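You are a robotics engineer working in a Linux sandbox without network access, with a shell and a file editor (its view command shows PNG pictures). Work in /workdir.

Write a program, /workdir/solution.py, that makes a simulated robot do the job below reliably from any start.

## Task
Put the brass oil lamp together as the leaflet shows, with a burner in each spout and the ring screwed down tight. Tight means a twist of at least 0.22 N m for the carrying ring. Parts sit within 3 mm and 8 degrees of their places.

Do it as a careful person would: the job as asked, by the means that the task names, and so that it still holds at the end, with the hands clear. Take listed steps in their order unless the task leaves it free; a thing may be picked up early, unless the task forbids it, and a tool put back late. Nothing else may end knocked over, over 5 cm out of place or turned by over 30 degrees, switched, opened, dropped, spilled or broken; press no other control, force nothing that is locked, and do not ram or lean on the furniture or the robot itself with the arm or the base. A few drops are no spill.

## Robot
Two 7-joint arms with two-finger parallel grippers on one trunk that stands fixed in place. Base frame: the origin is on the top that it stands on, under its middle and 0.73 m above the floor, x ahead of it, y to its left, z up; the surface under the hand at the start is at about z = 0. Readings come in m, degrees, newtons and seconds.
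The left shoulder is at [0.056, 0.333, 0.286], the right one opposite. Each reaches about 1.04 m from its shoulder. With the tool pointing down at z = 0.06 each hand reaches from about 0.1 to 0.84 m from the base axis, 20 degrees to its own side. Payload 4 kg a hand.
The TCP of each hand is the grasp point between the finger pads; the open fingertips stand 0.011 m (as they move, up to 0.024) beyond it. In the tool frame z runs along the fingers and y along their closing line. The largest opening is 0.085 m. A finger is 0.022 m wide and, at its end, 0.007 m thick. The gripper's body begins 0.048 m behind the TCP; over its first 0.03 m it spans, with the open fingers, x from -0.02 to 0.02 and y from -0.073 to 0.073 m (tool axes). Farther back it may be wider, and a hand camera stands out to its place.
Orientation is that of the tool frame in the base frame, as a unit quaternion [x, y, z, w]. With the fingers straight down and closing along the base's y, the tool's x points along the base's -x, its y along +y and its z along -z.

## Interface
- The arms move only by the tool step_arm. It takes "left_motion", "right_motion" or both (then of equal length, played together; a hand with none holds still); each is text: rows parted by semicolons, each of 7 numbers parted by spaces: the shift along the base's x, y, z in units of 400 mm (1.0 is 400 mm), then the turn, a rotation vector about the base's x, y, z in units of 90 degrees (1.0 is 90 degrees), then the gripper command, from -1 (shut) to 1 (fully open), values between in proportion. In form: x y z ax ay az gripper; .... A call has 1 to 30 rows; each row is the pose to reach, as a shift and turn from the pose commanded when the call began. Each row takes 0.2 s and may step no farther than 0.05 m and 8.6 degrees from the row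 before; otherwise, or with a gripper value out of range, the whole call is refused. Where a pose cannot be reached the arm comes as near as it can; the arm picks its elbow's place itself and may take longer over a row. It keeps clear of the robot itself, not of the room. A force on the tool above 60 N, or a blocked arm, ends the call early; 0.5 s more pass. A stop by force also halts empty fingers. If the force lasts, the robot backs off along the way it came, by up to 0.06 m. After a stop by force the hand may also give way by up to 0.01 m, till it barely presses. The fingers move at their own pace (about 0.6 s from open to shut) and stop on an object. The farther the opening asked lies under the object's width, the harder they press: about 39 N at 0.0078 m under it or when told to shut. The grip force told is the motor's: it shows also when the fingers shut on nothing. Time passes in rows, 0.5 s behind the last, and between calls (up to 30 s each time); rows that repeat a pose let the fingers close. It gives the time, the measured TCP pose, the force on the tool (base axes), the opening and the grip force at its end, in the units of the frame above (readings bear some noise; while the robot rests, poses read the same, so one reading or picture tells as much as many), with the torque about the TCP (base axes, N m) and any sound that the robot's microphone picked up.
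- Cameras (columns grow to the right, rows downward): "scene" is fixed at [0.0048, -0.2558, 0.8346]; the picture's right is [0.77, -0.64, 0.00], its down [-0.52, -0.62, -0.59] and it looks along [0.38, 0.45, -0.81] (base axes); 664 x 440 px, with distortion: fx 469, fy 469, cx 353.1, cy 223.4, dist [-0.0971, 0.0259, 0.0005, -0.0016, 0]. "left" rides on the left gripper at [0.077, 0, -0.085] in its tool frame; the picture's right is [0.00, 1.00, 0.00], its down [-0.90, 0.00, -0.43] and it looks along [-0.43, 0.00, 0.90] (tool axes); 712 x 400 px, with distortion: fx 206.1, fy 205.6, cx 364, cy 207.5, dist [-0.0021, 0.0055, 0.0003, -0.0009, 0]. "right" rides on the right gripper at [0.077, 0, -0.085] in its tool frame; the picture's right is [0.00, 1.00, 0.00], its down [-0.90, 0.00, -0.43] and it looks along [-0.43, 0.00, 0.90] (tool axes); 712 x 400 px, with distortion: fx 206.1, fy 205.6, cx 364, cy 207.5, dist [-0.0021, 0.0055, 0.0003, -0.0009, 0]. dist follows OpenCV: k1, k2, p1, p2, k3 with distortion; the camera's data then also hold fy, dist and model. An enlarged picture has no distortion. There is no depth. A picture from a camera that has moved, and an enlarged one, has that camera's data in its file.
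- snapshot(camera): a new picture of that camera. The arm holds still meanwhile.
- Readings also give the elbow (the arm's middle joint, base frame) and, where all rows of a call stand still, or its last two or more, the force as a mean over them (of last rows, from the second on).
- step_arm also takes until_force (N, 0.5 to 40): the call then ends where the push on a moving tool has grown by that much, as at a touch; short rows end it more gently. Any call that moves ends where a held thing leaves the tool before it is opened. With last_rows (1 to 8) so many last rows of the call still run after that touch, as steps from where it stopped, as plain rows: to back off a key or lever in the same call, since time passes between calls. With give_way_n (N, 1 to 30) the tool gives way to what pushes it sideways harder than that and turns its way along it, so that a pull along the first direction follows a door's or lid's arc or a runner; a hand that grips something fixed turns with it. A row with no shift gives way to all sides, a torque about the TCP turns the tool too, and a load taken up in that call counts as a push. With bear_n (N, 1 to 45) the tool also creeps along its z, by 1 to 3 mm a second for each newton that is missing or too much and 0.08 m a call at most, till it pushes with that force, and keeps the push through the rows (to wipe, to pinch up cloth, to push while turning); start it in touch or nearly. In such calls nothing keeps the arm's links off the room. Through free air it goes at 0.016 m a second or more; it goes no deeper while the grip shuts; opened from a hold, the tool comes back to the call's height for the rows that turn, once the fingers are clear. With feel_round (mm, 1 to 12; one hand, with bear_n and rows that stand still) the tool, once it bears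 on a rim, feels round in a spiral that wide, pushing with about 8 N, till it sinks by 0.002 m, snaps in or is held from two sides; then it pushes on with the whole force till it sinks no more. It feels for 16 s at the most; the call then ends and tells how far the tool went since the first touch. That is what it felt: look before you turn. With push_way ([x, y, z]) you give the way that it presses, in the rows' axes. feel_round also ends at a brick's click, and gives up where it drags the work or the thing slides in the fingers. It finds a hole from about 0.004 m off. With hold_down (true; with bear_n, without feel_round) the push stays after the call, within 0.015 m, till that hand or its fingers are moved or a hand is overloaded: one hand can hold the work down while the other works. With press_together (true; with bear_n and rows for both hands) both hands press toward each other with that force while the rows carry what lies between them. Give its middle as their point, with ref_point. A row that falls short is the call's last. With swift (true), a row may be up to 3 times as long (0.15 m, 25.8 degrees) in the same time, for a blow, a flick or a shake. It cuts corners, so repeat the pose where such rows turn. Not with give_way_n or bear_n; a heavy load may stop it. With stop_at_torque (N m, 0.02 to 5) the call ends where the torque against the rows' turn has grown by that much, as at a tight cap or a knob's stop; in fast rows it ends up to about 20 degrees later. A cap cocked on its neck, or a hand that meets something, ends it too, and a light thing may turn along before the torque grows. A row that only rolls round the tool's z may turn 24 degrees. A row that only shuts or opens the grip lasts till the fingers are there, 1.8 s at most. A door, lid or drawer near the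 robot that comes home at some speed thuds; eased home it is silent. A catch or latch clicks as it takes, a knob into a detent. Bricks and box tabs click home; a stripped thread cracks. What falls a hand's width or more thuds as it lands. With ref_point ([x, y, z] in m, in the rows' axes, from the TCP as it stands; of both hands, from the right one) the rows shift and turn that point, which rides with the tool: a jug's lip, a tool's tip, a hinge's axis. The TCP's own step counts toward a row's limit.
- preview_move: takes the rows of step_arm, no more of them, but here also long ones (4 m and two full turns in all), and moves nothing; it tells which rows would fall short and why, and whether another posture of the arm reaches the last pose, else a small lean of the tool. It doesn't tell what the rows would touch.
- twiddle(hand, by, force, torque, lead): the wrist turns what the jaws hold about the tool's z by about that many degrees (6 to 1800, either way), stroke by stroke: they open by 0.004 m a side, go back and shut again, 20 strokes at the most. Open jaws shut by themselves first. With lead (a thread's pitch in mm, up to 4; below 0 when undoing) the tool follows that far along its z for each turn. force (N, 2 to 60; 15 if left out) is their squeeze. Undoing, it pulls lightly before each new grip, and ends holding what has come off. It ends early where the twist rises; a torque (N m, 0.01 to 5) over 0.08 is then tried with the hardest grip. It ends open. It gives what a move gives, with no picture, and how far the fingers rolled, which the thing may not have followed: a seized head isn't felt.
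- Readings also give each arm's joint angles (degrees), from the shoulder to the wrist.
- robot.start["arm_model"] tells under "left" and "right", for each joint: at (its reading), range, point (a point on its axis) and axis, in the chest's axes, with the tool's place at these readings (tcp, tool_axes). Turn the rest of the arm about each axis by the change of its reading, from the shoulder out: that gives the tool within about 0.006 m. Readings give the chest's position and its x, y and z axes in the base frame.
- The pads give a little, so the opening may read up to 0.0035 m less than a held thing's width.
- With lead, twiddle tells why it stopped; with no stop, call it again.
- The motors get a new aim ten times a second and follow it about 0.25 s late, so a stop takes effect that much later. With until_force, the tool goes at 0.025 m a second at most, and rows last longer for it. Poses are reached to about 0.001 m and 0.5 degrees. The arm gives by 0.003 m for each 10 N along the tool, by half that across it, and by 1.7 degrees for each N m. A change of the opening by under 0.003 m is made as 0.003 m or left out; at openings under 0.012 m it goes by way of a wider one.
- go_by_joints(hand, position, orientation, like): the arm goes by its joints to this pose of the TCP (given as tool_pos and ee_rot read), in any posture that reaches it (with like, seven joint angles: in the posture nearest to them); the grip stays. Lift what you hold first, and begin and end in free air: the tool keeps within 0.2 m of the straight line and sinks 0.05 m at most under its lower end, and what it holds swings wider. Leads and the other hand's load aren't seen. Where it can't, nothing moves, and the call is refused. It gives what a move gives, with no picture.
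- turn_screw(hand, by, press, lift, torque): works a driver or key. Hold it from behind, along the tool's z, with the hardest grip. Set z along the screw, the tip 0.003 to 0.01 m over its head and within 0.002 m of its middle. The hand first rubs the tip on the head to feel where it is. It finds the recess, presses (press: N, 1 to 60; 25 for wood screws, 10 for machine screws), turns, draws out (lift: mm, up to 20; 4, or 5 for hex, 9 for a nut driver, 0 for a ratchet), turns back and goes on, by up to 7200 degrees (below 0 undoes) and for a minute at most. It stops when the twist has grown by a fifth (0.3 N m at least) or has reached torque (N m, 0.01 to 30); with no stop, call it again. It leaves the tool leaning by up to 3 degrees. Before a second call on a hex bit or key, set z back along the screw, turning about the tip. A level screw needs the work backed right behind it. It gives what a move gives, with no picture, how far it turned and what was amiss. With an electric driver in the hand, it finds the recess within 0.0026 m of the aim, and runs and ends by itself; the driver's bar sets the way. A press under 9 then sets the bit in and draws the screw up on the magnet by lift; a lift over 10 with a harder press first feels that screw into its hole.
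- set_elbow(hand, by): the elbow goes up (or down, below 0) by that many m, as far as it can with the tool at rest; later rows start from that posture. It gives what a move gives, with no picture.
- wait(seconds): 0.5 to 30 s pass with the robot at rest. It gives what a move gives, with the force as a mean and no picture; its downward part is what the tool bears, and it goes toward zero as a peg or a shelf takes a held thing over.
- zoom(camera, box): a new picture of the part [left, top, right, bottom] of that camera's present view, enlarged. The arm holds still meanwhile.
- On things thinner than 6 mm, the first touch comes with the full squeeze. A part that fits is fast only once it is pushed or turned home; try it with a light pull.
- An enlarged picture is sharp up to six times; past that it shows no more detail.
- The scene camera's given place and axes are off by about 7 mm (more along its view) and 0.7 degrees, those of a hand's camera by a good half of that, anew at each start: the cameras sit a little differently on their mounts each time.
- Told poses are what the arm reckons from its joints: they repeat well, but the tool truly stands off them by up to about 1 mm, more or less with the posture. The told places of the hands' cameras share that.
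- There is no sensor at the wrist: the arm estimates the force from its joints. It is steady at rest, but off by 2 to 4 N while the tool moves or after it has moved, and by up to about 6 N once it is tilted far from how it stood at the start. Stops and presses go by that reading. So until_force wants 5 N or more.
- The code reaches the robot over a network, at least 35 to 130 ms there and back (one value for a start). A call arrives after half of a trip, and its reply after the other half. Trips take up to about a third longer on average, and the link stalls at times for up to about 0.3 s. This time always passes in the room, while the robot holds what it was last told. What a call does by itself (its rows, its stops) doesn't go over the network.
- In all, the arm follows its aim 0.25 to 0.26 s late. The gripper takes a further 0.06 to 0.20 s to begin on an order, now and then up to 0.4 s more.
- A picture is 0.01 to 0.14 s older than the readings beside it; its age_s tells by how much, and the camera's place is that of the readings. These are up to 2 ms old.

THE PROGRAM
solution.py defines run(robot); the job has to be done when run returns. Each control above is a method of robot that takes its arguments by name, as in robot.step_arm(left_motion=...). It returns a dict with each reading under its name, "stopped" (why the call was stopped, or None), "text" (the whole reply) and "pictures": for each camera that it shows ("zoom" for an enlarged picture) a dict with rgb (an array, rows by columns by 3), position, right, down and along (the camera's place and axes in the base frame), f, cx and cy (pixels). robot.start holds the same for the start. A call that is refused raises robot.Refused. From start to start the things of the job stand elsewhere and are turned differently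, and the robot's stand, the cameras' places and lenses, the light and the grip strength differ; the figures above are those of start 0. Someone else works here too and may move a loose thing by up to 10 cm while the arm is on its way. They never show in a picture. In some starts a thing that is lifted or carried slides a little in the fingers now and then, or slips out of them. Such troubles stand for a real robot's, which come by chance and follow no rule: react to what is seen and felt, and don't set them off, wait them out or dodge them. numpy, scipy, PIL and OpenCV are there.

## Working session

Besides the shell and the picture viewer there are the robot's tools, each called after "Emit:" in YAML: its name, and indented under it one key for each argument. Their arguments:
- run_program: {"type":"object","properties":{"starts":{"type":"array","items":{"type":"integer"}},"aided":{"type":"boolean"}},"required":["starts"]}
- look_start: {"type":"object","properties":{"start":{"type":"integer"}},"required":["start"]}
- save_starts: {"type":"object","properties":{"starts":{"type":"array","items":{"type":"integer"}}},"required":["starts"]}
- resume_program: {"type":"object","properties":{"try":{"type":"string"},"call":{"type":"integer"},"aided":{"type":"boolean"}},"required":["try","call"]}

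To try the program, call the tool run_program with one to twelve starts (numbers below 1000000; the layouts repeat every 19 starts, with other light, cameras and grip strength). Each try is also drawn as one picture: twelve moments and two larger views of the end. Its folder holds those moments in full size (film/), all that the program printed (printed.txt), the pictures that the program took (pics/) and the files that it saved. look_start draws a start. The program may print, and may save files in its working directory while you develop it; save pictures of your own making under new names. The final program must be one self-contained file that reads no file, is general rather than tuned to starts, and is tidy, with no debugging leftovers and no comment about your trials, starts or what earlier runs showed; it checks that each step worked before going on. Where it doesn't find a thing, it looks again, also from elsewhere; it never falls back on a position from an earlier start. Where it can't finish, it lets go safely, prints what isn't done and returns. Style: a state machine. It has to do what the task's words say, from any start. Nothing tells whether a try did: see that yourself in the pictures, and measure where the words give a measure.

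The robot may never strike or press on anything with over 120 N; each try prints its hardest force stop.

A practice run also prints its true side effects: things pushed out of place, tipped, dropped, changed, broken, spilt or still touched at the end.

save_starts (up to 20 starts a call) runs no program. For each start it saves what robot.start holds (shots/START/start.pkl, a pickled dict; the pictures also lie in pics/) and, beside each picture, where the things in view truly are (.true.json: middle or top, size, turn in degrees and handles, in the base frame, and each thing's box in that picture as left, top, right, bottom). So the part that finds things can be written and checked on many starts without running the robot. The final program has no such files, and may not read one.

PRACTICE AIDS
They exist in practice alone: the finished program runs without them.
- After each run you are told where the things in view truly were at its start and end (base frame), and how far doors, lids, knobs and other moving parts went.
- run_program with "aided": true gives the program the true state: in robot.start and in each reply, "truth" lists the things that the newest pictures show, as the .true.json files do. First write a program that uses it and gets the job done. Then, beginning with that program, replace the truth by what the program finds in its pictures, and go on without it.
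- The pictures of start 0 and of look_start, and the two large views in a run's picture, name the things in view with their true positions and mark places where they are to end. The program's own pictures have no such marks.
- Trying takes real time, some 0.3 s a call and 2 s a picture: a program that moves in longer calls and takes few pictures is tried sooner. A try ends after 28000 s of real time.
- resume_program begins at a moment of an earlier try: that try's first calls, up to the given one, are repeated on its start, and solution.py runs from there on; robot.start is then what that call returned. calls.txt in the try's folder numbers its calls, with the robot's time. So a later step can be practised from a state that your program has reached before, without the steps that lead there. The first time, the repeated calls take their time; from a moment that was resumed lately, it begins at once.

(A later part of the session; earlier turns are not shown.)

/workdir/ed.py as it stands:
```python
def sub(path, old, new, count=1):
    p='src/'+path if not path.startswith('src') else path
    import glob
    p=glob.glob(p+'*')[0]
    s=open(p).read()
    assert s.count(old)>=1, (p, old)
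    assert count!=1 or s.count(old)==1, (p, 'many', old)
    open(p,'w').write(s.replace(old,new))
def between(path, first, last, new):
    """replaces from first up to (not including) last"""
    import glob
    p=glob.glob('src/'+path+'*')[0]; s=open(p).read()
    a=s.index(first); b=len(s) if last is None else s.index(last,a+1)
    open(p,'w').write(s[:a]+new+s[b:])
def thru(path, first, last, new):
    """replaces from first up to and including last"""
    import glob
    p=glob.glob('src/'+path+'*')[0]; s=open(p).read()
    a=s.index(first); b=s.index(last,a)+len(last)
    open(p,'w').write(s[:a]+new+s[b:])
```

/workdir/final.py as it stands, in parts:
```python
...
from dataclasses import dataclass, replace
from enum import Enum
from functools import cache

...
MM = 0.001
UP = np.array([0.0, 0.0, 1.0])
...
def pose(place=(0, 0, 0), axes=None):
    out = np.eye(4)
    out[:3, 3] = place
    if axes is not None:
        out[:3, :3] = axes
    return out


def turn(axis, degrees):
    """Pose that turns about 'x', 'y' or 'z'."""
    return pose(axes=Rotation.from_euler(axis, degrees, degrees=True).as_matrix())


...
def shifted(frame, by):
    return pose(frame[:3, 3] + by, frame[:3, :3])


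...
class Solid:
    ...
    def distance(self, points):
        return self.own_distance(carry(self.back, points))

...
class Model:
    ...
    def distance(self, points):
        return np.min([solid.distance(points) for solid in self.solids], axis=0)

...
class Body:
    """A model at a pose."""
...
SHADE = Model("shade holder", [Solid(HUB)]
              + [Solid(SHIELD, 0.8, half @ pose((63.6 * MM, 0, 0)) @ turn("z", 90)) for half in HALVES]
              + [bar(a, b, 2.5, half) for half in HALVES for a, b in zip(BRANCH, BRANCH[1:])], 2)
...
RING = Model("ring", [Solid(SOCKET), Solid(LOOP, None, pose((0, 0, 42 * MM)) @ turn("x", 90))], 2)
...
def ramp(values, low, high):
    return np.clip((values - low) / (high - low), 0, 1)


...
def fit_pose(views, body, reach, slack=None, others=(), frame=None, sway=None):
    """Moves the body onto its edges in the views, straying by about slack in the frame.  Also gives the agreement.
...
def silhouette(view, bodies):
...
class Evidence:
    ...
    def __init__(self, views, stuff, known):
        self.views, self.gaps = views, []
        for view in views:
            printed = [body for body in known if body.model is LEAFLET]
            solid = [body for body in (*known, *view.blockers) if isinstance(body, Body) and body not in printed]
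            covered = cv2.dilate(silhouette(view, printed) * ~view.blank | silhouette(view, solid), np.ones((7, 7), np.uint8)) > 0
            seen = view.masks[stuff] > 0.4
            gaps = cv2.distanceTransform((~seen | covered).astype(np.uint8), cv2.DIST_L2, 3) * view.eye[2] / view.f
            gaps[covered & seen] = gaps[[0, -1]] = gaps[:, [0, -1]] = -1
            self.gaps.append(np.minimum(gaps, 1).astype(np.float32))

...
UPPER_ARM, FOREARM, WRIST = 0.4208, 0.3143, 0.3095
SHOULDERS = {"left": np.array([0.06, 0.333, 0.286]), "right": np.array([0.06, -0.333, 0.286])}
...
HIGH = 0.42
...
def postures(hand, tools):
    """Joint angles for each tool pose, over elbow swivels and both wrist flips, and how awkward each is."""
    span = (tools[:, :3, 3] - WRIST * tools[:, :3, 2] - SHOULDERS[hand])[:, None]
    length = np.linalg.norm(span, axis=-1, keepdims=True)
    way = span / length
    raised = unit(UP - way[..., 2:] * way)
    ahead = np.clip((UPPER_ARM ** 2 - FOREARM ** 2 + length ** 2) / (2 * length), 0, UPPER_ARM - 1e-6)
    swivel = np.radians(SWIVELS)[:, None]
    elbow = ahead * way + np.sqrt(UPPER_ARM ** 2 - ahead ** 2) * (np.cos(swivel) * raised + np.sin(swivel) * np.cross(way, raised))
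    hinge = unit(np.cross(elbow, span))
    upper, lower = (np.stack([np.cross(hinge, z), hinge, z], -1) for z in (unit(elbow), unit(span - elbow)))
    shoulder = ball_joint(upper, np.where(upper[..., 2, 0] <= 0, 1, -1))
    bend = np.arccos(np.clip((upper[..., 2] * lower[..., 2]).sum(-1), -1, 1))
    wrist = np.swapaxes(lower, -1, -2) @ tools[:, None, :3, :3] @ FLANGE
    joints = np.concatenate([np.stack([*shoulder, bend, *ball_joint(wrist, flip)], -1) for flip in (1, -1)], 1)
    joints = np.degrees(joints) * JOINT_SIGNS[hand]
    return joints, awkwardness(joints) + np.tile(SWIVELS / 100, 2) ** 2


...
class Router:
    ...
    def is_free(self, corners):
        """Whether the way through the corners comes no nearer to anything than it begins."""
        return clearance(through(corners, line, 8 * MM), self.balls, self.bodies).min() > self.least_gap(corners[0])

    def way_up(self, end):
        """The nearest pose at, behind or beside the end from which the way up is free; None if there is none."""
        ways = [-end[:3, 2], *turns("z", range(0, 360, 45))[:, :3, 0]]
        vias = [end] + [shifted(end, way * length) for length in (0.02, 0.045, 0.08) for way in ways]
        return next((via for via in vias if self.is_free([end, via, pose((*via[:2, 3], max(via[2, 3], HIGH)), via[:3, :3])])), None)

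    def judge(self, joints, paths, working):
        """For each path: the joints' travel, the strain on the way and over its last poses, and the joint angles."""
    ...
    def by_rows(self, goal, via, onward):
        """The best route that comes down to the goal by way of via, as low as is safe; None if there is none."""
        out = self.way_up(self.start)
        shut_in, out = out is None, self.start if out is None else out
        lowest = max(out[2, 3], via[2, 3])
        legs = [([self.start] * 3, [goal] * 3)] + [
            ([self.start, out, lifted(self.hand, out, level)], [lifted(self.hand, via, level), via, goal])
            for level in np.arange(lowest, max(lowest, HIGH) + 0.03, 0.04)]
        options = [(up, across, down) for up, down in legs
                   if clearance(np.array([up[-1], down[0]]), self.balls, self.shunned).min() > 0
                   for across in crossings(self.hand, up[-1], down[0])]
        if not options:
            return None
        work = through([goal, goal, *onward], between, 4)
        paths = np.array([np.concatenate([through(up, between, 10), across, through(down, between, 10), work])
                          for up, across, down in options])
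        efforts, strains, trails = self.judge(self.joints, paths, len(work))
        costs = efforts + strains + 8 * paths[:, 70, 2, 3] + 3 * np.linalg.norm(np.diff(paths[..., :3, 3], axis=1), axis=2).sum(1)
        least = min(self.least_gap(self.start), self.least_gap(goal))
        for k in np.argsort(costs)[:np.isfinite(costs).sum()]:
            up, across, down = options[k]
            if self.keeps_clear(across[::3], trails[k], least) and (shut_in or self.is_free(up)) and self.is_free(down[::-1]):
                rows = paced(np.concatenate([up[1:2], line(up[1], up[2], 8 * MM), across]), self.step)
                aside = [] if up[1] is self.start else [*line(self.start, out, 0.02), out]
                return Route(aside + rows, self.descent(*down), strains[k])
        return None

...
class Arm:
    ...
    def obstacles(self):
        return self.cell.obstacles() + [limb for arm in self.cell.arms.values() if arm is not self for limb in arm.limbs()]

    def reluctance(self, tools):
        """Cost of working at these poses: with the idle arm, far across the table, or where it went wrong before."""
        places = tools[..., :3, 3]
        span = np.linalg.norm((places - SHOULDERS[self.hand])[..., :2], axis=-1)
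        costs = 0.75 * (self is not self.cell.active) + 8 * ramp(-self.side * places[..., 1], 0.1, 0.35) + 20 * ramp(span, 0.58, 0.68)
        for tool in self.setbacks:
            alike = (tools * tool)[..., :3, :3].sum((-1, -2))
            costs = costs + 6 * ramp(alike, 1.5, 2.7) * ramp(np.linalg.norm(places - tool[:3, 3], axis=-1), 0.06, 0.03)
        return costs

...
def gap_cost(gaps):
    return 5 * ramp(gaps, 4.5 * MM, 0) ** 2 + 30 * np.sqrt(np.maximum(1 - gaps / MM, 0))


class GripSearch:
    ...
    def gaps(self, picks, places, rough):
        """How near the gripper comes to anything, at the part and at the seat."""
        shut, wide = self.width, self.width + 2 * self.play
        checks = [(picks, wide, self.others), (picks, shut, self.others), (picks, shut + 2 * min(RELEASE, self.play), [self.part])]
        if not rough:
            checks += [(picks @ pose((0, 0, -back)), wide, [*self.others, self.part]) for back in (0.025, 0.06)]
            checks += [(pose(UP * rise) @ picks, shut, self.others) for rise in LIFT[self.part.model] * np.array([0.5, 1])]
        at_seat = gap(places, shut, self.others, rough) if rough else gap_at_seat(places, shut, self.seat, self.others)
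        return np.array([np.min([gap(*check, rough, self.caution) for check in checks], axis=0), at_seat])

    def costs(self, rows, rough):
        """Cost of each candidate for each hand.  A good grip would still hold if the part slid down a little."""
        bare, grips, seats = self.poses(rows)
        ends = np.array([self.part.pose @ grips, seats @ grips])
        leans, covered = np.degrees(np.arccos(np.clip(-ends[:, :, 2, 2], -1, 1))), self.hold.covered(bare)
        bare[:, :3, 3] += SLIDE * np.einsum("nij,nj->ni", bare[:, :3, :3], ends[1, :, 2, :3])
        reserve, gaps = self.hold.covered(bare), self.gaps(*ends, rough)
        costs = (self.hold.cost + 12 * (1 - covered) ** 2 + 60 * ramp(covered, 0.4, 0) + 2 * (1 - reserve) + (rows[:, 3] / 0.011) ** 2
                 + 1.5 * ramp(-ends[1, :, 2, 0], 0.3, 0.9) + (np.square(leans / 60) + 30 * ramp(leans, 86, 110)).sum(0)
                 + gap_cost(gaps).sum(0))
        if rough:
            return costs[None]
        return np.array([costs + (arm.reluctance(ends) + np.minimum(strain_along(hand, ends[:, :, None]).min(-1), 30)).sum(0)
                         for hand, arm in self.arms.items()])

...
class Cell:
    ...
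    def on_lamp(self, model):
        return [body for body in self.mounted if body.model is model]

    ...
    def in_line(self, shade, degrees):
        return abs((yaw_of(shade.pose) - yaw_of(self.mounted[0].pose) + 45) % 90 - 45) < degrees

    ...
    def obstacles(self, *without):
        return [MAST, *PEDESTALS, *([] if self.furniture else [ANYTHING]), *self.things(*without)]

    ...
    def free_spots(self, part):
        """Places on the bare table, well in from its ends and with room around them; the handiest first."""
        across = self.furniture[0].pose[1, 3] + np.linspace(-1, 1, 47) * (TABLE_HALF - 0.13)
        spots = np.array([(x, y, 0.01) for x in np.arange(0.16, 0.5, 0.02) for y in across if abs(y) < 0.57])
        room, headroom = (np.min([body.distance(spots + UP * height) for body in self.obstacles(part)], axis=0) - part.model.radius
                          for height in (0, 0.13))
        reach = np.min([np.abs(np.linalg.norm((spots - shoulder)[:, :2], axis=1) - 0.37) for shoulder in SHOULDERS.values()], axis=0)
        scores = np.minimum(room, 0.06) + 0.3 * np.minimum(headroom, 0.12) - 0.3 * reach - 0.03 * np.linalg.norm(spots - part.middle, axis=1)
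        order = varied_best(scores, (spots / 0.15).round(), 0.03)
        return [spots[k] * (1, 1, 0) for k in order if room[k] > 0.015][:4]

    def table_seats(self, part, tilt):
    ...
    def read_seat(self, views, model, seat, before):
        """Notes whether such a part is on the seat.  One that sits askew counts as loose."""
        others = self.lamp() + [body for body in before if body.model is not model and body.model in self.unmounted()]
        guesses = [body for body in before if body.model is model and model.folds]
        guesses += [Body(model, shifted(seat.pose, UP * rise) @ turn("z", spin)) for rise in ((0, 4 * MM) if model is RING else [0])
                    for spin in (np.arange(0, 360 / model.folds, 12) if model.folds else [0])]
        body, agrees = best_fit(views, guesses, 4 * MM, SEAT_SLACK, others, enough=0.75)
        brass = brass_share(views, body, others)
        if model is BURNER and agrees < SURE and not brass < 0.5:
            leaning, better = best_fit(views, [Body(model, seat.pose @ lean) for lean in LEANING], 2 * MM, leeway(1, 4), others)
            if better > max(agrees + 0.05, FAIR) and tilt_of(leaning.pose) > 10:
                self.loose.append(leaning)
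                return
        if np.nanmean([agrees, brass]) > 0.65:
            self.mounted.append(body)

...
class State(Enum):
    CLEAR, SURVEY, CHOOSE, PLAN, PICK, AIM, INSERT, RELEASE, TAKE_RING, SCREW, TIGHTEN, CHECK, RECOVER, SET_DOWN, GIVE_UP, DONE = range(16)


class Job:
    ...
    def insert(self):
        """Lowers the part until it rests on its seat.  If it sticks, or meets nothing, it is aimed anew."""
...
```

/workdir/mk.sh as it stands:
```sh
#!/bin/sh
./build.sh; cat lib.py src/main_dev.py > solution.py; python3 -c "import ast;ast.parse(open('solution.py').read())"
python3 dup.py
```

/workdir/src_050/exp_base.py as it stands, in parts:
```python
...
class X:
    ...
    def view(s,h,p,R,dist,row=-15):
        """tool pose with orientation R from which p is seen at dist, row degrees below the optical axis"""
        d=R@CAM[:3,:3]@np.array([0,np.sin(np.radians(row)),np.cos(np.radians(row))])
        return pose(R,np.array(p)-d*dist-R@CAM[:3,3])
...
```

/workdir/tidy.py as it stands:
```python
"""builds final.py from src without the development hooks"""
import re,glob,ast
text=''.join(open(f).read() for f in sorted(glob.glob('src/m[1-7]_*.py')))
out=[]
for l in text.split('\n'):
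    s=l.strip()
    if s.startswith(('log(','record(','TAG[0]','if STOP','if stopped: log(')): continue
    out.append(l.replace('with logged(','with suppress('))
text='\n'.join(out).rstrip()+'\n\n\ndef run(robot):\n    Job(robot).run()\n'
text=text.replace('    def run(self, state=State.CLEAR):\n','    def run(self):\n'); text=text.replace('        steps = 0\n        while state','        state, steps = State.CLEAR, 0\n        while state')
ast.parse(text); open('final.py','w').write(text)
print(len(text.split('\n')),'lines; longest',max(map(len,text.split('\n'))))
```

```bash
cd /workdir && sed -n 1870,2360p final.py
```

```text
    @property
    def screwing(self):
        return self.onto_lamp and self.part.model is RING

    # ---- finding the next part and a way to move it

    def clear(self):
        self.cell.park_both()
        return State.SURVEY

    def survey(self):
        if self.holding:
            self.cell.find_lamp(self.arm)
            return State.AIM
        self.cell.survey()
        return State.CHOOSE

    def choose(self):
        """Takes the leaflet's next step; of the burners, the one that lies most awkwardly."""
        if not self.cell.unmounted():
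            return State.CHECK if self.tight else State.TAKE_RING
        model = self.cell.unmounted()[0]
        parts = [body for body in self.cell.loose if body.model is model]
        if not parts:
            raise Trouble(f"no {model.name} is to be seen")
        self.part = max(parts, key=lambda body: tilt_of(body.pose) + 60 * len(self.troubles) * self.cell.rng.random())
        self.views = self.cell.inspect(self.part)
        return State.PLAN

    def plan_move(self, part, holds, seats, limit, caution=1.0):
        return plan_move(part, holds, seats, self.cell.obstacles(self.part), self.cell.arms, limit, caution, self.cell.rng)

    def ways(self):
        """Holds and seats to try in turn: the lamp; a free spot, upright; lying handily for the next grip; lying anyhow."""
        cell, part = self.cell, self.part
        holds, tilt = HOLDS[part.model], tilt_of(part.pose)
        yield [SCREW_HOLD] if part.model is RING else holds, cell.seats(part.model, part)
        upright = cell.table_seats(part, 0)
        yield holds, upright
        lying = cell.table_seats(part, tilt if tilt < 135 else 90)
        onward = [seat.pose for seat in cell.seats(part.model, part)]
        if part.model is RING:
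            onward = [end for seat in upright[:1] for end in seat.spun(np.array([0, 60, 120]))]
        backward = [plan for end in onward if (plan := self.plan_move(Body(part.model, end), holds, lying, EASY))]
        yield holds, [Seat(plan.seat.pose, folds=1) for plan in sorted(backward, key=lambda plan: plan.cost)[:2]]
        yield holds, lying

    def best_way(self, caution, limit):
        """Takes the first way that is easy, or else the least hard.  Detours count for more the more there have been."""
        self.move = None
        for k, (holds, seats) in enumerate(self.ways()):
            detour = 5 * (k + 2 * self.detours) if self.move else 0
            move = self.plan_move(self.part, holds, seats, limit - detour, caution) if limit > detour else None
            if move:
                self.move, self.onto_lamp, limit = move, k == 0, move.cost
            if limit < EASY:
                break
        return self.move

    def plan(self):
        """For a part that lies hemmed in, the margins are narrowed; after a dead end, the fingers may graze things."""
        attempts = [(1, HARD), (0.55, HARD), (0.3, HARD + 20 * min(self.dead_ends, 2))]
        if not any(self.best_way(*attempt) for attempt in attempts):
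            self.dead_ends += 1
            raise Trouble(f"no way to grip the {self.part.model.name}")
        return State.PICK

    # ---- moving it

    def pick(self):
        cell, part, width = self.cell, self.part, self.move.width
        arm = self.arm = cell.use(self.move.hand)
        arm.set_opening(width + 2 * self.move.play)

        def behind(distance):
            return part.pose @ self.move.grip @ pose((0, 0, -distance))

        try:
            arm.travel(behind(STAND_OFF), [behind(0), shifted(behind(0), UP * LIFT[part.model])])
        except NoRoute:
            arm.setbacks.append(behind(0))
            return State.PLAN
        for nearer in (0.03, 0.012):
            self.views.append(arm.look(part.middle, part.model.radius + 0.008))
            cell.follow_part(part, self.views)
            if misfit(part, Body(part.model, self.move.origin)) > 3 * MM:
                return State.PLAN
            arm.move(behind(nearer))
        self.reach_round(behind(0))
        arm.set_opening(0)
        if not -5 * MM < arm.width - width < 4 * MM:
            raise Trouble(f"the fingers did not get round the {part.model.name}")
        cell.loose.remove(part)
        cell.handled.add(part.model)
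        arm.held, arm.held_width, self.tries = Body(part.model, inverse(self.move.grip)), arm.width, 0
        start = arm.tool
        arm.follow([shifted(start, UP * LIFT[part.model] * share) for share in (0.06, 0.15, 0.3, 0.5, 0.75, 0.9, 1, 1, 1)])
        if not self.holds_well():
            self.lay_down()
            raise Trouble(f"the {part.model.name} did not sit well in the fingers")
        return State.AIM

    def reach_round(self, grip):
        """Slides the open fingers round the part; a little higher where they graze something."""
        arm = self.arm
        for raised in (0, 2 * MM, 4 * MM):
            goal = shifted(grip, UP * raised)
            if not arm.follow([*line(arm.tool, goal, 2.5 * MM), goal], until_force=TOUCH):
                return
            nearly = apart(arm.tool, goal)[0] < 2.5 * MM
            arm.move(shifted(arm.tool, UP * 1.5 * MM))
            if nearly:
                return
        raise Trouble(f"the fingers met something on their way to the {self.part.model.name}")

    def see_load(self):
        """Measures how the part sits between the fingers; tells whether it could be made out."""
        arm, load = self.arm, self.arm.load
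        view = arm.look(load.middle, load.model.radius + 0.008, 0.01 * MM)
        view.blockers.pop()
        pinch = pose(carry(load.pose, self.move.pinch), arm.tool[:3, :3])
        seen, agrees = fit_load(view, load, pinch, self.cell.rng)
        if agrees > LOST:
            arm.held.pose = inverse(arm.tool) @ seen.pose
        return agrees > LOST

    def holds_well(self):
        """Whether the part shows between the fingers, not far from where they took it."""
        pinch, planned = self.move.pinch, inverse(self.move.grip)
        return self.see_load() and np.linalg.norm(carry(self.arm.held.pose, pinch) - carry(planned, pinch)) < MOST_SLIDE

    def tool_above_seat(self, height):
        return shifted(self.move.seat.pose @ inverse(self.arm.held.pose), UP * height)

    def height(self):
        """How high the held part is above its seat."""
        return self.arm.load.pose[2, 3] - self.move.seat.pose[2, 3]

    def sighting_poses(self, hover, feature):
        """Poses beside the hover pose from which the camera sees the feature past the load, in the order to visit."""
        arm, spot = self.arm, feature.mean(0)
        offsets = np.array([(x, y, z) for x in np.linspace(-0.1, 0.1, 9) for y in np.linspace(-0.1, 0.1, 9) for z in (0, 0.03)])
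        stands = np.array([shifted(hover, offset) for offset in offsets])
        ways = unit((stands @ LENS)[:, :3, 3] - spot)
        costs = (10 * np.array([1 - arm.share_seen(stand, feature) for stand in stands]) + 20 * np.linalg.norm(offsets, axis=1)
                 + np.minimum(strain_along(arm.hand, stands[:, None]).min(1), 30) - 2 * np.linalg.norm(ways[:, :2], axis=1))
        balls, obstacles, chosen = arm.balls(), arm.obstacles(), [hover]
        least = min(clearance(hover[None], balls, obstacles)[0] - 2 * MM, 0.012)
        for _ in range(2):
            costs += 6 * ramp(ways @ unit((chosen[0] @ LENS)[:3, 3] - spot), 0.75, 1)
            chosen.insert(0, next(stand for stand in stands[np.argsort(costs)] if all(
                clearance(line(other, stand, 0.01), balls, obstacles).min() > least for other in chosen)))
        return chosen

    def open_seats(self):
        """Seats to try in turn for the held part: those on the lamp; or the planned spot if it is still free, then others."""
        cell, model, spot = self.cell, self.part.model, self.move.seat
        if not self.onto_lamp:
            if min(body.distance(carry(spot.pose, model.sparse)).min() for body in cell.things()) > 0.01:
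                yield [spot]
            yield cell.table_seats(self.part, tilt_of(spot.pose))
        elif model is cell.unmounted()[0]:
            yield cell.seats(model)

    def hover_pose(self):
        return self.tool_above_seat(self.move.seat.entry + self.move.seat.hover)

    def carry_to(self, seats):
        """Carries the part above the best seat that it can get to; tells whether it did."""
        arm = self.cell.use(self.arm.hand)
        for seat, cost in ranked_seats(arm, seats, self.cell.obstacles(), -130 if self.screwing else None):
            if cost < HARD + 5:
                self.move.seat = seat
                with suppress(NoRoute):
                    arm.travel(self.hover_pose(), [self.tool_above_seat(0)])
                    return True
        return False

    def aim(self):
        """Carries the part above its seat, and measures the lamp and the part from there."""
        self.tries += 1
        if self.tries > 5 or not any(self.carry_to(seats) for seats in self.open_seats()):
            return State.SET_DOWN
        cell, arm, seat = self.cell, self.arm, self.move.seat
        hover = self.hover_pose()
        if self.onto_lamp:
            target, views = cell.mounted[0] if self.part.model is BURNER else cell.foot, []
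            mouth = seat.pose[:3, 3] + UP * seat.entry
            feature = carry(target.pose, target.model.sparse)
            feature = feature[np.linalg.norm(feature - mouth, axis=1) < 0.018]
            for stand in self.sighting_poses(hover, mouth + (feature - mouth) * 1.5 + UP * 2 * MM):
                arm.move(stand)
                views.append(arm.look(mouth - UP * 0.02, 0.06))
            seat.pose = cell.follow_lamp(target, views, mouth) @ seat.pose
        if not self.holds_well():
            return State.SET_DOWN
        length, angle = apart(hover, self.hover_pose())
        return State.INSERT if length < 8 * MM and angle < 6 else State.AIM

    def lower(self, height, step):
        """Goes straight down until the part is that high above its seat or touches."""
        if self.height() > height + MM:
            self.arm.slide(shifted(self.arm.tool, UP * (height - self.height())), step, until_force=TOUCH)

    def wiggle(self):
        """Presses a caught part down lightly and strokes it to and fro, ever wider; gives the stroke at which it sank."""
        arm, start = self.arm, self.arm.load.pose
        aim, spun = UP * PRELOAD, 0
        for stroke, spot in enumerate(STROKES):
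            spin = 3 * (-1) ** stroke * bool(stroke)
            arm.nudge(spot - aim, spin - spun)
            aim, spun, moved = spot, spin, (arm.load.pose - start)[:3, 3]
            if moved[2] < -SINK:
                arm.nudge((moved - aim) * (0.7, 0.7, 0), -spun)
                return stroke
        arm.nudge(UP * PRELOAD - aim, -spun)
        return None

    def note_slide(self, slid):
        """A touch has shown that the part hangs that much lower in the fingers than was thought."""
        self.arm.held.pose = inverse(self.arm.tool) @ shifted(self.arm.load.pose, -UP * slid)

    def feed(self, height, step, enough):
        """Lowers the part towards the height, freeing it where it catches; tells whether it got low enough.

        A part that catches above its guide's entry has slid down in the fingers by that much.
        """
        arm, entry = self.arm, self.move.seat.entry
        for _ in range(4):
            self.lower(height, step)
            before = arm.load.pose
            if self.height() > enough and self.see_load() and self.height() > entry - 4 * MM:
                if np.linalg.norm((arm.load.pose - before)[:2, 3]) > 2 * MM or tilt_of(arm.load.pose) > 3:
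                    break
            if self.height() < enough:
                return True
            slid, stroke = self.height() - entry, self.wiggle()
            if slid > MM and stroke != 0:
                self.note_slide(slid)
            if stroke is None:
                break
        return False

    def slide_down_rod(self):
        """Over the rod's tip, over its shoulder and nearly home, where the part is brought into line."""
        seat = self.move.seat
        shoulder = seat.entry - THREAD_LENGTH
        stages = (shoulder + 3 * MM, 2 * MM), (shoulder - 7 * MM, 1.5 * MM), (10 * MM, 4 * MM)
        if not all(self.feed(height, step, height + 3 * MM) for height, step in stages):
            return False
        if self.see_load() and seat.folds:
            self.arm.nudge(np.zeros(3), (yaw_of(seat.pose) - yaw_of(self.arm.load.pose) + 45) % 90 - 45)
        return True

    def set_on_thread(self):
        """Feels for the rod's tip with the ring's rim; tells whether the ring then went down over it as far as it should."""
        arm, entry = self.arm, self.move.seat.entry
        arm.move(self.tool_above_seat(entry + 5 * MM) @ pose((0, RIM, 0)))
        self.lower(entry - 9 * MM, 0.8 * MM)
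        if self.height() < entry - 7.5 * MM:
            return False
        slid = self.height() - entry
        self.note_slide(slid)
        if slid > 3 * MM and self.see_load():
            self.note_slide(self.height() - entry)
        arm.move(shifted(arm.tool, UP * 3 * MM))
        arm.home_in(self.tool_above_seat(entry + 3 * MM))
        for _ in range(3):
            self.lower(entry - 12 * MM, 0.8 * MM)
            if self.height() < entry - 3.5 * MM or self.wiggle() is None:
                break
        return entry - 10 * MM < self.height() < entry - 3.5 * MM

    def insert(self):
        """Lowers the part until it rests on its seat.  If it sticks, or meets nothing, it is aimed anew."""
        arm, entry = self.arm, self.move.seat.entry
        if self.screwing:
            rests = self.set_on_thread()
        else:
            arm.home_in(self.tool_above_seat(entry + 4 * MM))
            if not self.onto_lamp:
                rests = self.feed(-9 * MM, 1.2 * MM, 12 * MM) and self.height() > -7 * MM
            elif self.part.model is BURNER:
                rests = self.feed(-6 * MM, 0.8 * MM, entry + (self.tries - 4.5) * MM) and self.height() > -4 * MM
            else:
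                rests = self.slide_down_rod() and self.feed(-6 * MM, 0.8 * MM, 13 * MM)
        if rests:
            return self.start_thread() if self.screwing else State.RELEASE
        arm.slide(shifted(arm.tool, UP * (entry + self.move.seat.hover - self.height())), 5 * MM)
        return State.AIM

    def let_go(self):
        arm = self.arm
        self.part.pose, arm.held = arm.load.pose, None
        arm.set_opening(arm.width + 2 * RELEASE)
        arm.back_out(0.06)

    def release(self):
        cell, arm, part = self.cell, self.arm, self.part
        self.let_go()
        part.pose = self.move.seat.pose
        self.detours = 0 if self.onto_lamp else self.detours + 1
        self.move, arm.setbacks = None, []
        if not self.onto_lamp:
            cell.loose.append(part)
            return State.CHOOSE
        cell.mounted.append(part)
        count = len(cell.mounted)
        cell.read_lamp(arm)
        if len(cell.mounted) < count:
            raise Trouble(f"the {part.model.name}, or another part, does not sit right")
        return State.CHOOSE

    # ---- the ring

    def start_thread(self):
        """The ring rests on the rod's thread.  From now on it counts as part of the lamp."""
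        felt, seat = self.arm.load.pose, self.move.seat.pose
        place = (*seat[:2, 3] + np.clip((felt - seat)[:2, 3] / 2, -0.8 * MM, 0.8 * MM), min(felt[2, 3], seat[2, 3] + 6 * MM))
        self.part.pose, self.arm.held = pose(place) @ turn("z", yaw_of(felt)), None
        self.cell.mounted.append(self.part)
        self.move, self.ring_turned = None, 0.0
        return State.SCREW

    def ring_grips(self):
        (ring,) = self.cell.on_lamp(RING)
        return ring.pose @ SCREW_HOLD.grips(np.zeros(2), np.arange(2), np.full(2, 13 * MM), np.zeros(2))

    def take_ring(self):
        """Grips the ring again where it sits on the rod."""
        (ring,) = self.cell.on_lamp(RING)
        arm = self.arm = self.cell.use_for(ring)
        arm.set_opening(RING_OPENING)
        flip = strain_along(arm.hand, self.ring_grips()[:, None]).min(1).argmin()
        arm.travel(shifted(self.ring_grips()[flip], UP * 0.05))
        self.cell.follow_lamp(ring, [arm.look(ring.middle, 0.05)], ring.middle, SEAT_SLACK)
        if arm.slide(self.ring_grips()[flip], 3 * MM, until_force=TOUCH):
            raise Trouble("the fingers did not get round the ring")
        self.grip_ring()
        self.ring_turned = min(self.ring_turned, FREE_TURN)
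        return State.TIGHTEN

    def squeeze(self, force):
        """Shuts the fingers fully if they press with less than this force."""
        if self.arm.reading("gripper_force") < force:
            self.arm.set_opening(0)

    def grip_ring(self):
        """Grips no harder than is needed, so as not to shake the lamp."""
        self.arm.set_opening(RING_PINCH)
        self.squeeze(15)
        if abs(self.arm.width - SCREW_HOLD.width * MM) > 3 * MM:
            raise Trouble("the fingers did not get round the ring")

    def regrip_ring(self):
        """Takes the ring anew, squarely; half a turn farther back if the wrist allows."""
        arm = self.arm
        arm.set_opening(RING_OPENING)
        if arm.wrist > 20:
            arm.follow([arm.tool @ turn("z", -angle) for angle in np.linspace(20, 180, 9)])
        grip = min(self.ring_grips(), key=lambda grip: apart(grip, arm.tool)[1])
        arm.slide(grip)
        arm.move(grip)
        self.grip_ring()

    def turn_ring(self, by, step, **guards):
        """Turns the ring clockwise about its axis."""
        arm, start, (ring,) = self.arm, self.arm.tool, self.cell.on_lamp(RING)
        axis = pose(ring.pose[:3, 3])
        angles = np.linspace(0, by, int(by / step) + 2)[1:]
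        stopped = arm.follow([*axis @ turns("z", -angles) @ inverse(axis) @ start], **guards)
        turned = (yaw_of(start) - yaw_of(arm.tool) + 30) % 360 - 30
        self.ring_turned += turned
        sunk = min(PITCH * turned / 360, self.cell.height_over_seat(ring))
        ring.pose = shifted(ring.pose, -UP * sunk) @ turn("z", -turned)
        return stopped

    @property
    def nearly_home(self):
        return -20 < self.ring_turned - FREE_TURN < 200

    def screw(self):
        """One quick stroke; the first is short, and the last ends before the ring is home.

        Pressing on the ring keeps the foot from turning along.
        """
        arm, free = self.arm, FREE_TURN - self.ring_turned
        if self.ring_turned > MOST_TURN:
            raise Trouble("the ring does not draw down")
        if self.ring_turned or arm.wrist > 60:
            self.regrip_ring()
        if self.nearly_home:
            return State.TIGHTEN
        most = 70 if not self.ring_turned else free if 0 < free < 200 else 200
        if self.turn_ring(min(max(130 - arm.wrist, 30), most), 7, bear_n=12, stop_at_torque=0.3):
            return State.TIGHTEN
        self.twists.append(arm.reading("ft_torque")[2])
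        return State.SCREW

    def tighten(self):
        """Goes on in small steps, so that the ring comes home gently.

        The twist is read at rest after each step.  It has to stand well above what is asked twice in a row,
        as its readings are rough; less far above where the ring also pries the fingers apart.
        """
        arm, twists = self.arm, []
        self.squeeze(26)
        arm.follow([arm.tool] * 8, bear_n=19)
        pried = arm.width + 1.2 * MM
        while arm.wrist < 160 and len(twists) < 100:
            if self.turn_ring(3, 2) not in (None, FELL_SHORT):
                raise Trouble("the ring cannot be turned any farther")
            twists.append(arm.reading("ft_torque")[2])
            rise = np.subtract(twists[-2:], np.median((self.twists + twists[:-5])[-25:]))
            if len(twists) > 1 and min(rise) > TIGHT + (0.03 if arm.width > pried else 0.12):
                arm.set_opening(RING_OPENING)
                arm.back_out(0.07)
                self.tight = True
                return State.CHECK
            if len(twists) > 8 and max(rise) < 0.15 and not self.nearly_home:
                break
        self.twists += twists[:-5]
        return State.SCREW

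    def check(self):
        cell = self.cell
        cell.read_lamp(cell.active)
        if self.faults():
            raise Trouble("; ".join(self.faults()))
        cell.park_both()
        return State.DONE

    def faults(self):
        """What is not done, as far as is known."""
        cell = self.cell
        faults = [f"a {model.name} is not on the lamp" for model in cell.unmounted()]
        faults += ["the shade holder is not in line with the spouts" for shade in cell.on_lamp(SHADE) if not cell.in_line(shade, 7)]
        faults += ["the ring is not screwed down tight" for ring in cell.on_lamp(RING)
                   if not self.tight or cell.height_over_seat(ring) > 2.5 * MM]
        return faults

    # ---- when something went wrong

    def draw_back(self):
        """Takes the hand at work away from the table."""
        arm = self.cell.active
        if arm.held is None and arm.tool[2, 3] < 0.3:
            if arm.opening <= RING_PINCH:
                arm.set_opening(arm.width + 2 * RELEASE)
            arm.back_out(0.05)
        arm.rise(HIGH - 0.03)

    def lay_down(self):
        """Lowers the held part where it is, and lets go."""
        self.arm.slide(shifted(self.arm.tool, -UP * (self.arm.load.lowest + 0.03)), 2 * MM, until_force=TOUCH)
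        self.let_go()

    def put_down(self):
        """Lays the held part on a free spot of the table."""
        self.onto_lamp = False
        seats = [seat for tilt in (tilt_of(self.part.pose), 0) for seat in self.cell.table_seats(self.part, tilt)]
        self.carry_to([replace(seat, hover=0.04) for seat in seats])
        self.lay_down()

    def recover(self):
        if self.cell.active is None:
            return State.CLEAR
        if self.move and not self.holding:
            self.cell.arms[self.move.hand].setbacks += [end @ self.move.grip for end in (self.move.origin, self.move.seat.pose)]
            self.move = None
        self.draw_back()
        return State.SURVEY

    def set_down(self):
        self.put_down()
        raise Trouble(f"the {self.part.model.name} had to be put down")

    def give_up(self):
        steps = [self.draw_back] * bool(self.cell.active) + [self.put_down] * self.holding + [self.cell.park_both]
        for step in steps:
            with suppress(*self.mishaps):
                step()
        print("Not done: " + "; ".join(self.faults() or ["the last check"]) + ".")
        if self.troubles:
            print(f"The last trouble was in {self.troubles[-1]}.")
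        return State.DONE


def run(robot):
    Job(robot).run()
```

```bash
cd /workdir && cp -r src src_051pre && cp final.py final_pre.py && cat > /tmp/e.py <<'EOF'
import sys; sys.path.insert(0,'/workdir')
from ed import *
sub('m3','''            covered = cv2.dilate(silhouette(view, printed) * ~view.blank | silhouette(view, solid), np.ones((7, 7), np.uint8)) > 0
''','''            covered = silhouette(view, printed) * ~view.blank | silhouette(view, solid)
            covered = cv2.dilate(covered, np.ones((7, 7), np.uint8)) > 0
''')
sub('m4','''    elbow = ahead * way + np.sqrt(UPPER_ARM ** 2 - ahead ** 2) * (np.cos(swivel) * raised + np.sin(swivel) * np.cross(way, raised))
''','''    outward = np.cos(swivel) * raised + np.sin(swivel) * np.cross(way, raised)
    elbow = ahead * way + np.sqrt(UPPER_ARM ** 2 - ahead ** 2) * outward
''')
sub('m4','''        return next((via for via in vias if self.is_free([end, via, pose((*via[:2, 3], max(via[2, 3], HIGH)), via[:3, :3])])), None)
''','''        return next((via for via in vias
                     if self.is_free([end, via, pose((*via[:2, 3], max(via[2, 3], HIGH)), via[:3, :3])])), None)
''')
sub('m4','''        costs = efforts + strains + 8 * paths[:, 70, 2, 3] + 3 * np.linalg.norm(np.diff(paths[..., :3, 3], axis=1), axis=2).sum(1)
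''','''        lengths = np.linalg.norm(np.diff(paths[..., :3, 3], axis=1), axis=2).sum(1)
        costs = efforts + strains + 8 * paths[:, 70, 2, 3] + 3 * lengths
''')
sub('m4','''        costs = 0.75 * (self is not self.cell.active) + 8 * ramp(-self.side * places[..., 1], 0.1, 0.35) + 20 * ramp(span, 0.58, 0.68)
''','''        costs = (0.75 * (self is not self.cell.active) + 8 * ramp(-self.side * places[..., 1], 0.1, 0.35)
                 + 20 * ramp(span, 0.58, 0.68))
''')
sub('m5','''        checks = [(picks, wide, self.others), (picks, shut, self.others), (picks, shut + 2 * min(RELEASE, self.play), [self.part])]
''','''        checks = [(picks, wide, self.others), (picks, shut, self.others),
                  (picks, shut + 2 * min(RELEASE, self.play), [self.part])]
''')
sub('m5','''        costs = (self.hold.cost + 12 * (1 - covered) ** 2 + 60 * ramp(covered, 0.4, 0) + 2 * (1 - reserve) + (rows[:, 3] / 0.011) ** 2
                 + 1.5 * ramp(-ends[1, :, 2, 0], 0.3, 0.9) + (np.square(leans / 60) + 30 * ramp(leans, 86, 110)).sum(0)
                 + gap_cost(gaps).sum(0))
''','''        costs = (self.hold.cost + 12 * (1 - covered) ** 2 + 60 * ramp(covered, 0.4, 0) + 2 * (1 - reserve)
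                 + (rows[:, 3] / 0.011) ** 2 + 1.5 * ramp(-ends[1, :, 2, 0], 0.3, 0.9)
                 + (np.square(leans / 60) + 30 * ramp(leans, 86, 110)).sum(0) + gap_cost(gaps).sum(0))
''')
sub('m6','''        room, headroom = (np.min([body.distance(spots + UP * height) for body in self.obstacles(part)], axis=0) - part.model.radius
                          for height in (0, 0.13))
        reach = np.min([np.abs(np.linalg.norm((spots - shoulder)[:, :2], axis=1) - 0.37) for shoulder in SHOULDERS.values()], axis=0)
        scores = np.minimum(room, 0.06) + 0.3 * np.minimum(headroom, 0.12) - 0.3 * reach - 0.03 * np.linalg.norm(spots - part.middle, axis=1)
''','''        room, headroom = (np.min([body.distance(spots + UP * height) for body in self.obstacles(part)], axis=0)
                          - part.model.radius for height in (0, 0.13))
        reach = np.min([np.abs(np.linalg.norm((spots - shoulder)[:, :2], axis=1) - 0.37)
                        for shoulder in SHOULDERS.values()], axis=0)
        scores = (np.minimum(room, 0.06) + 0.3 * np.minimum(headroom, 0.12) - 0.3 * reach
                  - 0.03 * np.linalg.norm(spots - part.middle, axis=1))
''')
sub('m6','''        guesses += [Body(model, shifted(seat.pose, UP * rise) @ turn("z", spin)) for rise in ((0, 4 * MM) if model is RING else [0])
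''','''        guesses += [Body(model, shifted(seat.pose, UP * rise) @ turn("z", spin))
                    for rise in ((0, 4 * MM) if model is RING else [0])
''')
sub('m7','''    CLEAR, SURVEY, CHOOSE, PLAN, PICK, AIM, INSERT, RELEASE, TAKE_RING, SCREW, TIGHTEN, CHECK, RECOVER, SET_DOWN, GIVE_UP, DONE = range(16)
''','''    CLEAR = auto()      # both arms out of the way
    SURVEY = auto()     # find the lamp, the furniture and the loose parts
    CHOOSE = auto()     # take the leaflet's next step and measure its part
    PLAN = auto()       # a grip that leads to the lamp, or to a handier place on the table
    PICK = auto()
    AIM = auto()
    INSERT = auto()
    RELEASE = auto()
    TAKE_RING = auto()
    SCREW = auto()
    TIGHTEN = auto()
    CHECK = auto()      # look at the finished lamp and take the hands away
    RECOVER = auto()    # after any trouble: draw back and look again
    SET_DOWN = auto()   # lay a badly held part on the table
    GIVE_UP = auto()
    DONE = auto()
''')
sub('m7','''        faults += ["the shade holder is not in line with the spouts" for shade in cell.on_lamp(SHADE) if not cell.in_line(shade, 7)]
''','''        faults += ["the shade holder is not in line with the spouts" for shade in cell.on_lamp(SHADE)
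                   if not cell.in_line(shade, 7)]
''')
sub('m1','from enum import Enum\n','from enum import Enum, auto\n')
EOF
python3 /tmp/e.py && python3 - <<'EOF'
s=open('/workdir/tidy.py').read()
s=s.replace("ast.parse(text);","""a='''        new, both = fit_pose(views, seen, 2 * MM, slack, others, frame)
        return new.pose @'''
assert a in text
text=text.replace(a,'        return fit_pose(views, seen, 2 * MM, slack, others, frame)[0].pose @')
text=re.sub(r'\\n{4,}','\\n\\n\\n',text)
ast.parse(text);""")
open('/workdir/tidy.py','w').write(s)
EOF
./mk.sh && python3 tidy.py && python3 unused.py; diff final_pre.py final.py | head -120; grep -n "State\[" -r src/*.py | head; grep -n "\.value" final.py src/*.py | head
```

```text
2383 lines; longest 128
def clear; def choose; def pick; def release; def take_ring; def screw; def tighten; def recover; def set_down; def give_up; 
undefined set()
9c9
< from enum import Enum
---
> from enum import Enum, auto
640c640,641
<             covered = cv2.dilate(silhouette(view, printed) * ~view.blank | silhouette(view, solid), np.ones((7, 7), np.uint8)) > 0
---
>             covered = silhouette(view, printed) * ~view.blank | silhouette(view, solid)
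>             covered = cv2.dilate(covered, np.ones((7, 7), np.uint8)) > 0
751d751
< 
838c838,839
<     elbow = ahead * way + np.sqrt(UPPER_ARM ** 2 - ahead ** 2) * (np.cos(swivel) * raised + np.sin(swivel) * np.cross(way, raised))
---
>     outward = np.cos(swivel) * raised + np.sin(swivel) * np.cross(way, raised)
>     elbow = ahead * way + np.sqrt(UPPER_ARM ** 2 - ahead ** 2) * outward
1002c1003,1004
<         return next((via for via in vias if self.is_free([end, via, pose((*via[:2, 3], max(via[2, 3], HIGH)), via[:3, :3])])), None)
---
>         return next((via for via in vias
>                      if self.is_free([end, via, pose((*via[:2, 3], max(via[2, 3], HIGH)), via[:3, :3])])), None)
1038c1040,1041
<         costs = efforts + strains + 8 * paths[:, 70, 2, 3] + 3 * np.linalg.norm(np.diff(paths[..., :3, 3], axis=1), axis=2).sum(1)
---
>         lengths = np.linalg.norm(np.diff(paths[..., :3, 3], axis=1), axis=2).sum(1)
>         costs = efforts + strains + 8 * paths[:, 70, 2, 3] + 3 * lengths
1134c1137,1138
<         costs = 0.75 * (self is not self.cell.active) + 8 * ramp(-self.side * places[..., 1], 0.1, 0.35) + 20 * ramp(span, 0.58, 0.68)
---
>         costs = (0.75 * (self is not self.cell.active) + 8 * ramp(-self.side * places[..., 1], 0.1, 0.35)
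>                  + 20 * ramp(span, 0.58, 0.68))
1447c1451,1452
<         checks = [(picks, wide, self.others), (picks, shut, self.others), (picks, shut + 2 * min(RELEASE, self.play), [self.part])]
---
>         checks = [(picks, wide, self.others), (picks, shut, self.others),
>                   (picks, shut + 2 * min(RELEASE, self.play), [self.part])]
1461,1463c1466,1468
<         costs = (self.hold.cost + 12 * (1 - covered) ** 2 + 60 * ramp(covered, 0.4, 0) + 2 * (1 - reserve) + (rows[:, 3] / 0.011) ** 2
<                  + 1.5 * ramp(-ends[1, :, 2, 0], 0.3, 0.9) + (np.square(leans / 60) + 30 * ramp(leans, 86, 110)).sum(0)
<                  + gap_cost(gaps).sum(0))
---
>         costs = (self.hold.cost + 12 * (1 - covered) ** 2 + 60 * ramp(covered, 0.4, 0) + 2 * (1 - reserve)
>                  + (rows[:, 3] / 0.011) ** 2 + 1.5 * ramp(-ends[1, :, 2, 0], 0.3, 0.9)
>                  + (np.square(leans / 60) + 30 * ramp(leans, 86, 110)).sum(0) + gap_cost(gaps).sum(0))
1601,1604c1606,1611
<         room, headroom = (np.min([body.distance(spots + UP * height) for body in self.obstacles(part)], axis=0) - part.model.radius
<                           for height in (0, 0.13))
<         reach = np.min([np.abs(np.linalg.norm((spots - shoulder)[:, :2], axis=1) - 0.37) for shoulder in SHOULDERS.values()], axis=0)
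<         scores = np.minimum(room, 0.06) + 0.3 * np.minimum(headroom, 0.12) - 0.3 * reach - 0.03 * np.linalg.norm(spots - part.middle, axis=1)
---
>         room, headroom = (np.min([body.distance(spots + UP * height) for body in self.obstacles(part)], axis=0)
>                           - part.model.radius for height in (0, 0.13))
>         reach = np.min([np.abs(np.linalg.norm((spots - shoulder)[:, :2], axis=1) - 0.37)
>                         for shoulder in SHOULDERS.values()], axis=0)
>         scores = (np.minimum(room, 0.06) + 0.3 * np.minimum(headroom, 0.12) - 0.3 * reach
>                   - 0.03 * np.linalg.norm(spots - part.middle, axis=1))
1661,1662c1668
<         new, both = fit_pose(views, seen, 2 * MM, slack, others, frame)
<         return new.pose @ inverse(body.pose)
---
>         return fit_pose(views, seen, 2 * MM, slack, others, frame)[0].pose @ inverse(body.pose)
1769c1775,1776
<         guesses += [Body(model, shifted(seat.pose, UP * rise) @ turn("z", spin)) for rise in ((0, 4 * MM) if model is RING else [0])
---
>         guesses += [Body(model, shifted(seat.pose, UP * rise) @ turn("z", spin))
>                     for rise in ((0, 4 * MM) if model is RING else [0])
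1835c1842,1857
<     CLEAR, SURVEY, CHOOSE, PLAN, PICK, AIM, INSERT, RELEASE, TAKE_RING, SCREW, TIGHTEN, CHECK, RECOVER, SET_DOWN, GIVE_UP, DONE = range(16)
---
>     CLEAR = auto()      # both arms out of the way
>     SURVEY = auto()     # find the lamp, the furniture and the loose parts
>     CHOOSE = auto()     # take the leaflet's next step and measure its part
>     PLAN = auto()       # a grip that leads to the lamp, or to a handier place on the table
>     PICK = auto()
>     AIM = auto()
>     INSERT = auto()
>     RELEASE = auto()
>     TAKE_RING = auto()
>     SCREW = auto()
>     TIGHTEN = auto()
>     CHECK = auto()      # look at the finished lamp and take the hands away
>     RECOVER = auto()    # after any trouble: draw back and look again
>     SET_DOWN = auto()   # lay a badly held part on the table
>     GIVE_UP = auto()
>     DONE = auto()
2306c2328,2329
<         faults += ["the shade holder is not in line with the spouts" for shade in cell.on_lamp(SHADE) if not cell.in_line(shade, 7)]
---
>         faults += ["the shade holder is not in line with the spouts" for shade in cell.on_lamp(SHADE)
>                    if not cell.in_line(shade, 7)]
src/m9_dev.py:73:                job, state = restore(blob, robot), State[state]; job.views = []
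final.py:1131:        return self.cell.obstacles() + [limb for arm in self.cell.arms.values() if arm is not self for limb in arm.limbs()]
final.py:1609:                        for shoulder in SHOULDERS.values()], axis=0)
final.py:1627:        for arm in self.arms.values():
final.py:1629:        for arm in sorted(self.arms.values(), key=lambda arm: -abs(arm.tool[1, 3])):
final.py:1808:        for arm in sorted(self.arms.values(), key=lambda arm: arm is not self.active):
src/m4_arms.py:382:        return self.cell.obstacles() + [limb for arm in self.cell.arms.values() if arm is not self for limb in arm.limbs()]
src/m6_cell.py:79:                        for shoulder in SHOULDERS.values()], axis=0)
src/m6_cell.py:97:        for arm in self.arms.values():
src/m6_cell.py:99:        for arm in sorted(self.arms.values(), key=lambda arm: -abs(arm.tool[1, 3])):
src/m6_cell.py:289:        for arm in sorted(self.arms.values(), key=lambda arm: arm is not self.active):
```

```bash
cd /workdir && cat > /tmp/e.py <<'EOF'
import sys; sys.path.insert(0,'/workdir')
from ed import *
sub('m7','''    PICK = auto()
    AIM = auto()
    INSERT = auto()
    RELEASE = auto()
    TAKE_RING = auto()
    SCREW = auto()
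    TIGHTEN = auto()
''','''    PICK = auto()       # grip the part, lift it and see how it sits
    AIM = auto()        # carry it above its seat and measure both
    INSERT = auto()     # lower it by feel
    RELEASE = auto()    # let go and see that it sits right
    TAKE_RING = auto()  # grip the ring again on the rod
    SCREW = auto()      # one quick stroke
    TIGHTEN = auto()    # small steps until the twist is high enough
''')
sub('m7','''    GIVE_UP = auto()
''','''    GIVE_UP = auto()    # let go safely and tell what is not done
''')
EOF
python3 /tmp/e.py && ./mk.sh && python3 tidy.py && python3 unused.py; export PYTHONPATH=$PYTHONPATH:/workdir; timeout 500 python3 fake.py 048_start80 2>&1 | tail -15
```

```text
2383 lines; longest 128
def clear; def choose; def pick; def release; def take_ring; def screw; def tighten; def recover; def set_down; def give_up; 
undefined set()
048_start80 0 51s real 580s sim 8 {'carry rows': 487, 'top': 420, 'jump': 4, 'jump held': 1} []
```

```bash
cd /workdir && cp -r src src_final1 && cp final.py final_1.py && cp final.py solution.py && md5sum solution.py && grep -n -i "truth\|pickle\|open(\|log(\|record(" solution.py
```

```text
c454a6169068c34892a3310f3be2acb0  solution.py
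360:    r, g, b = np.moveaxis(np.log(cv2.GaussianBlur(rgb.astype(np.float32), (0, 0), 0.8) + 6), -1, 0)
```

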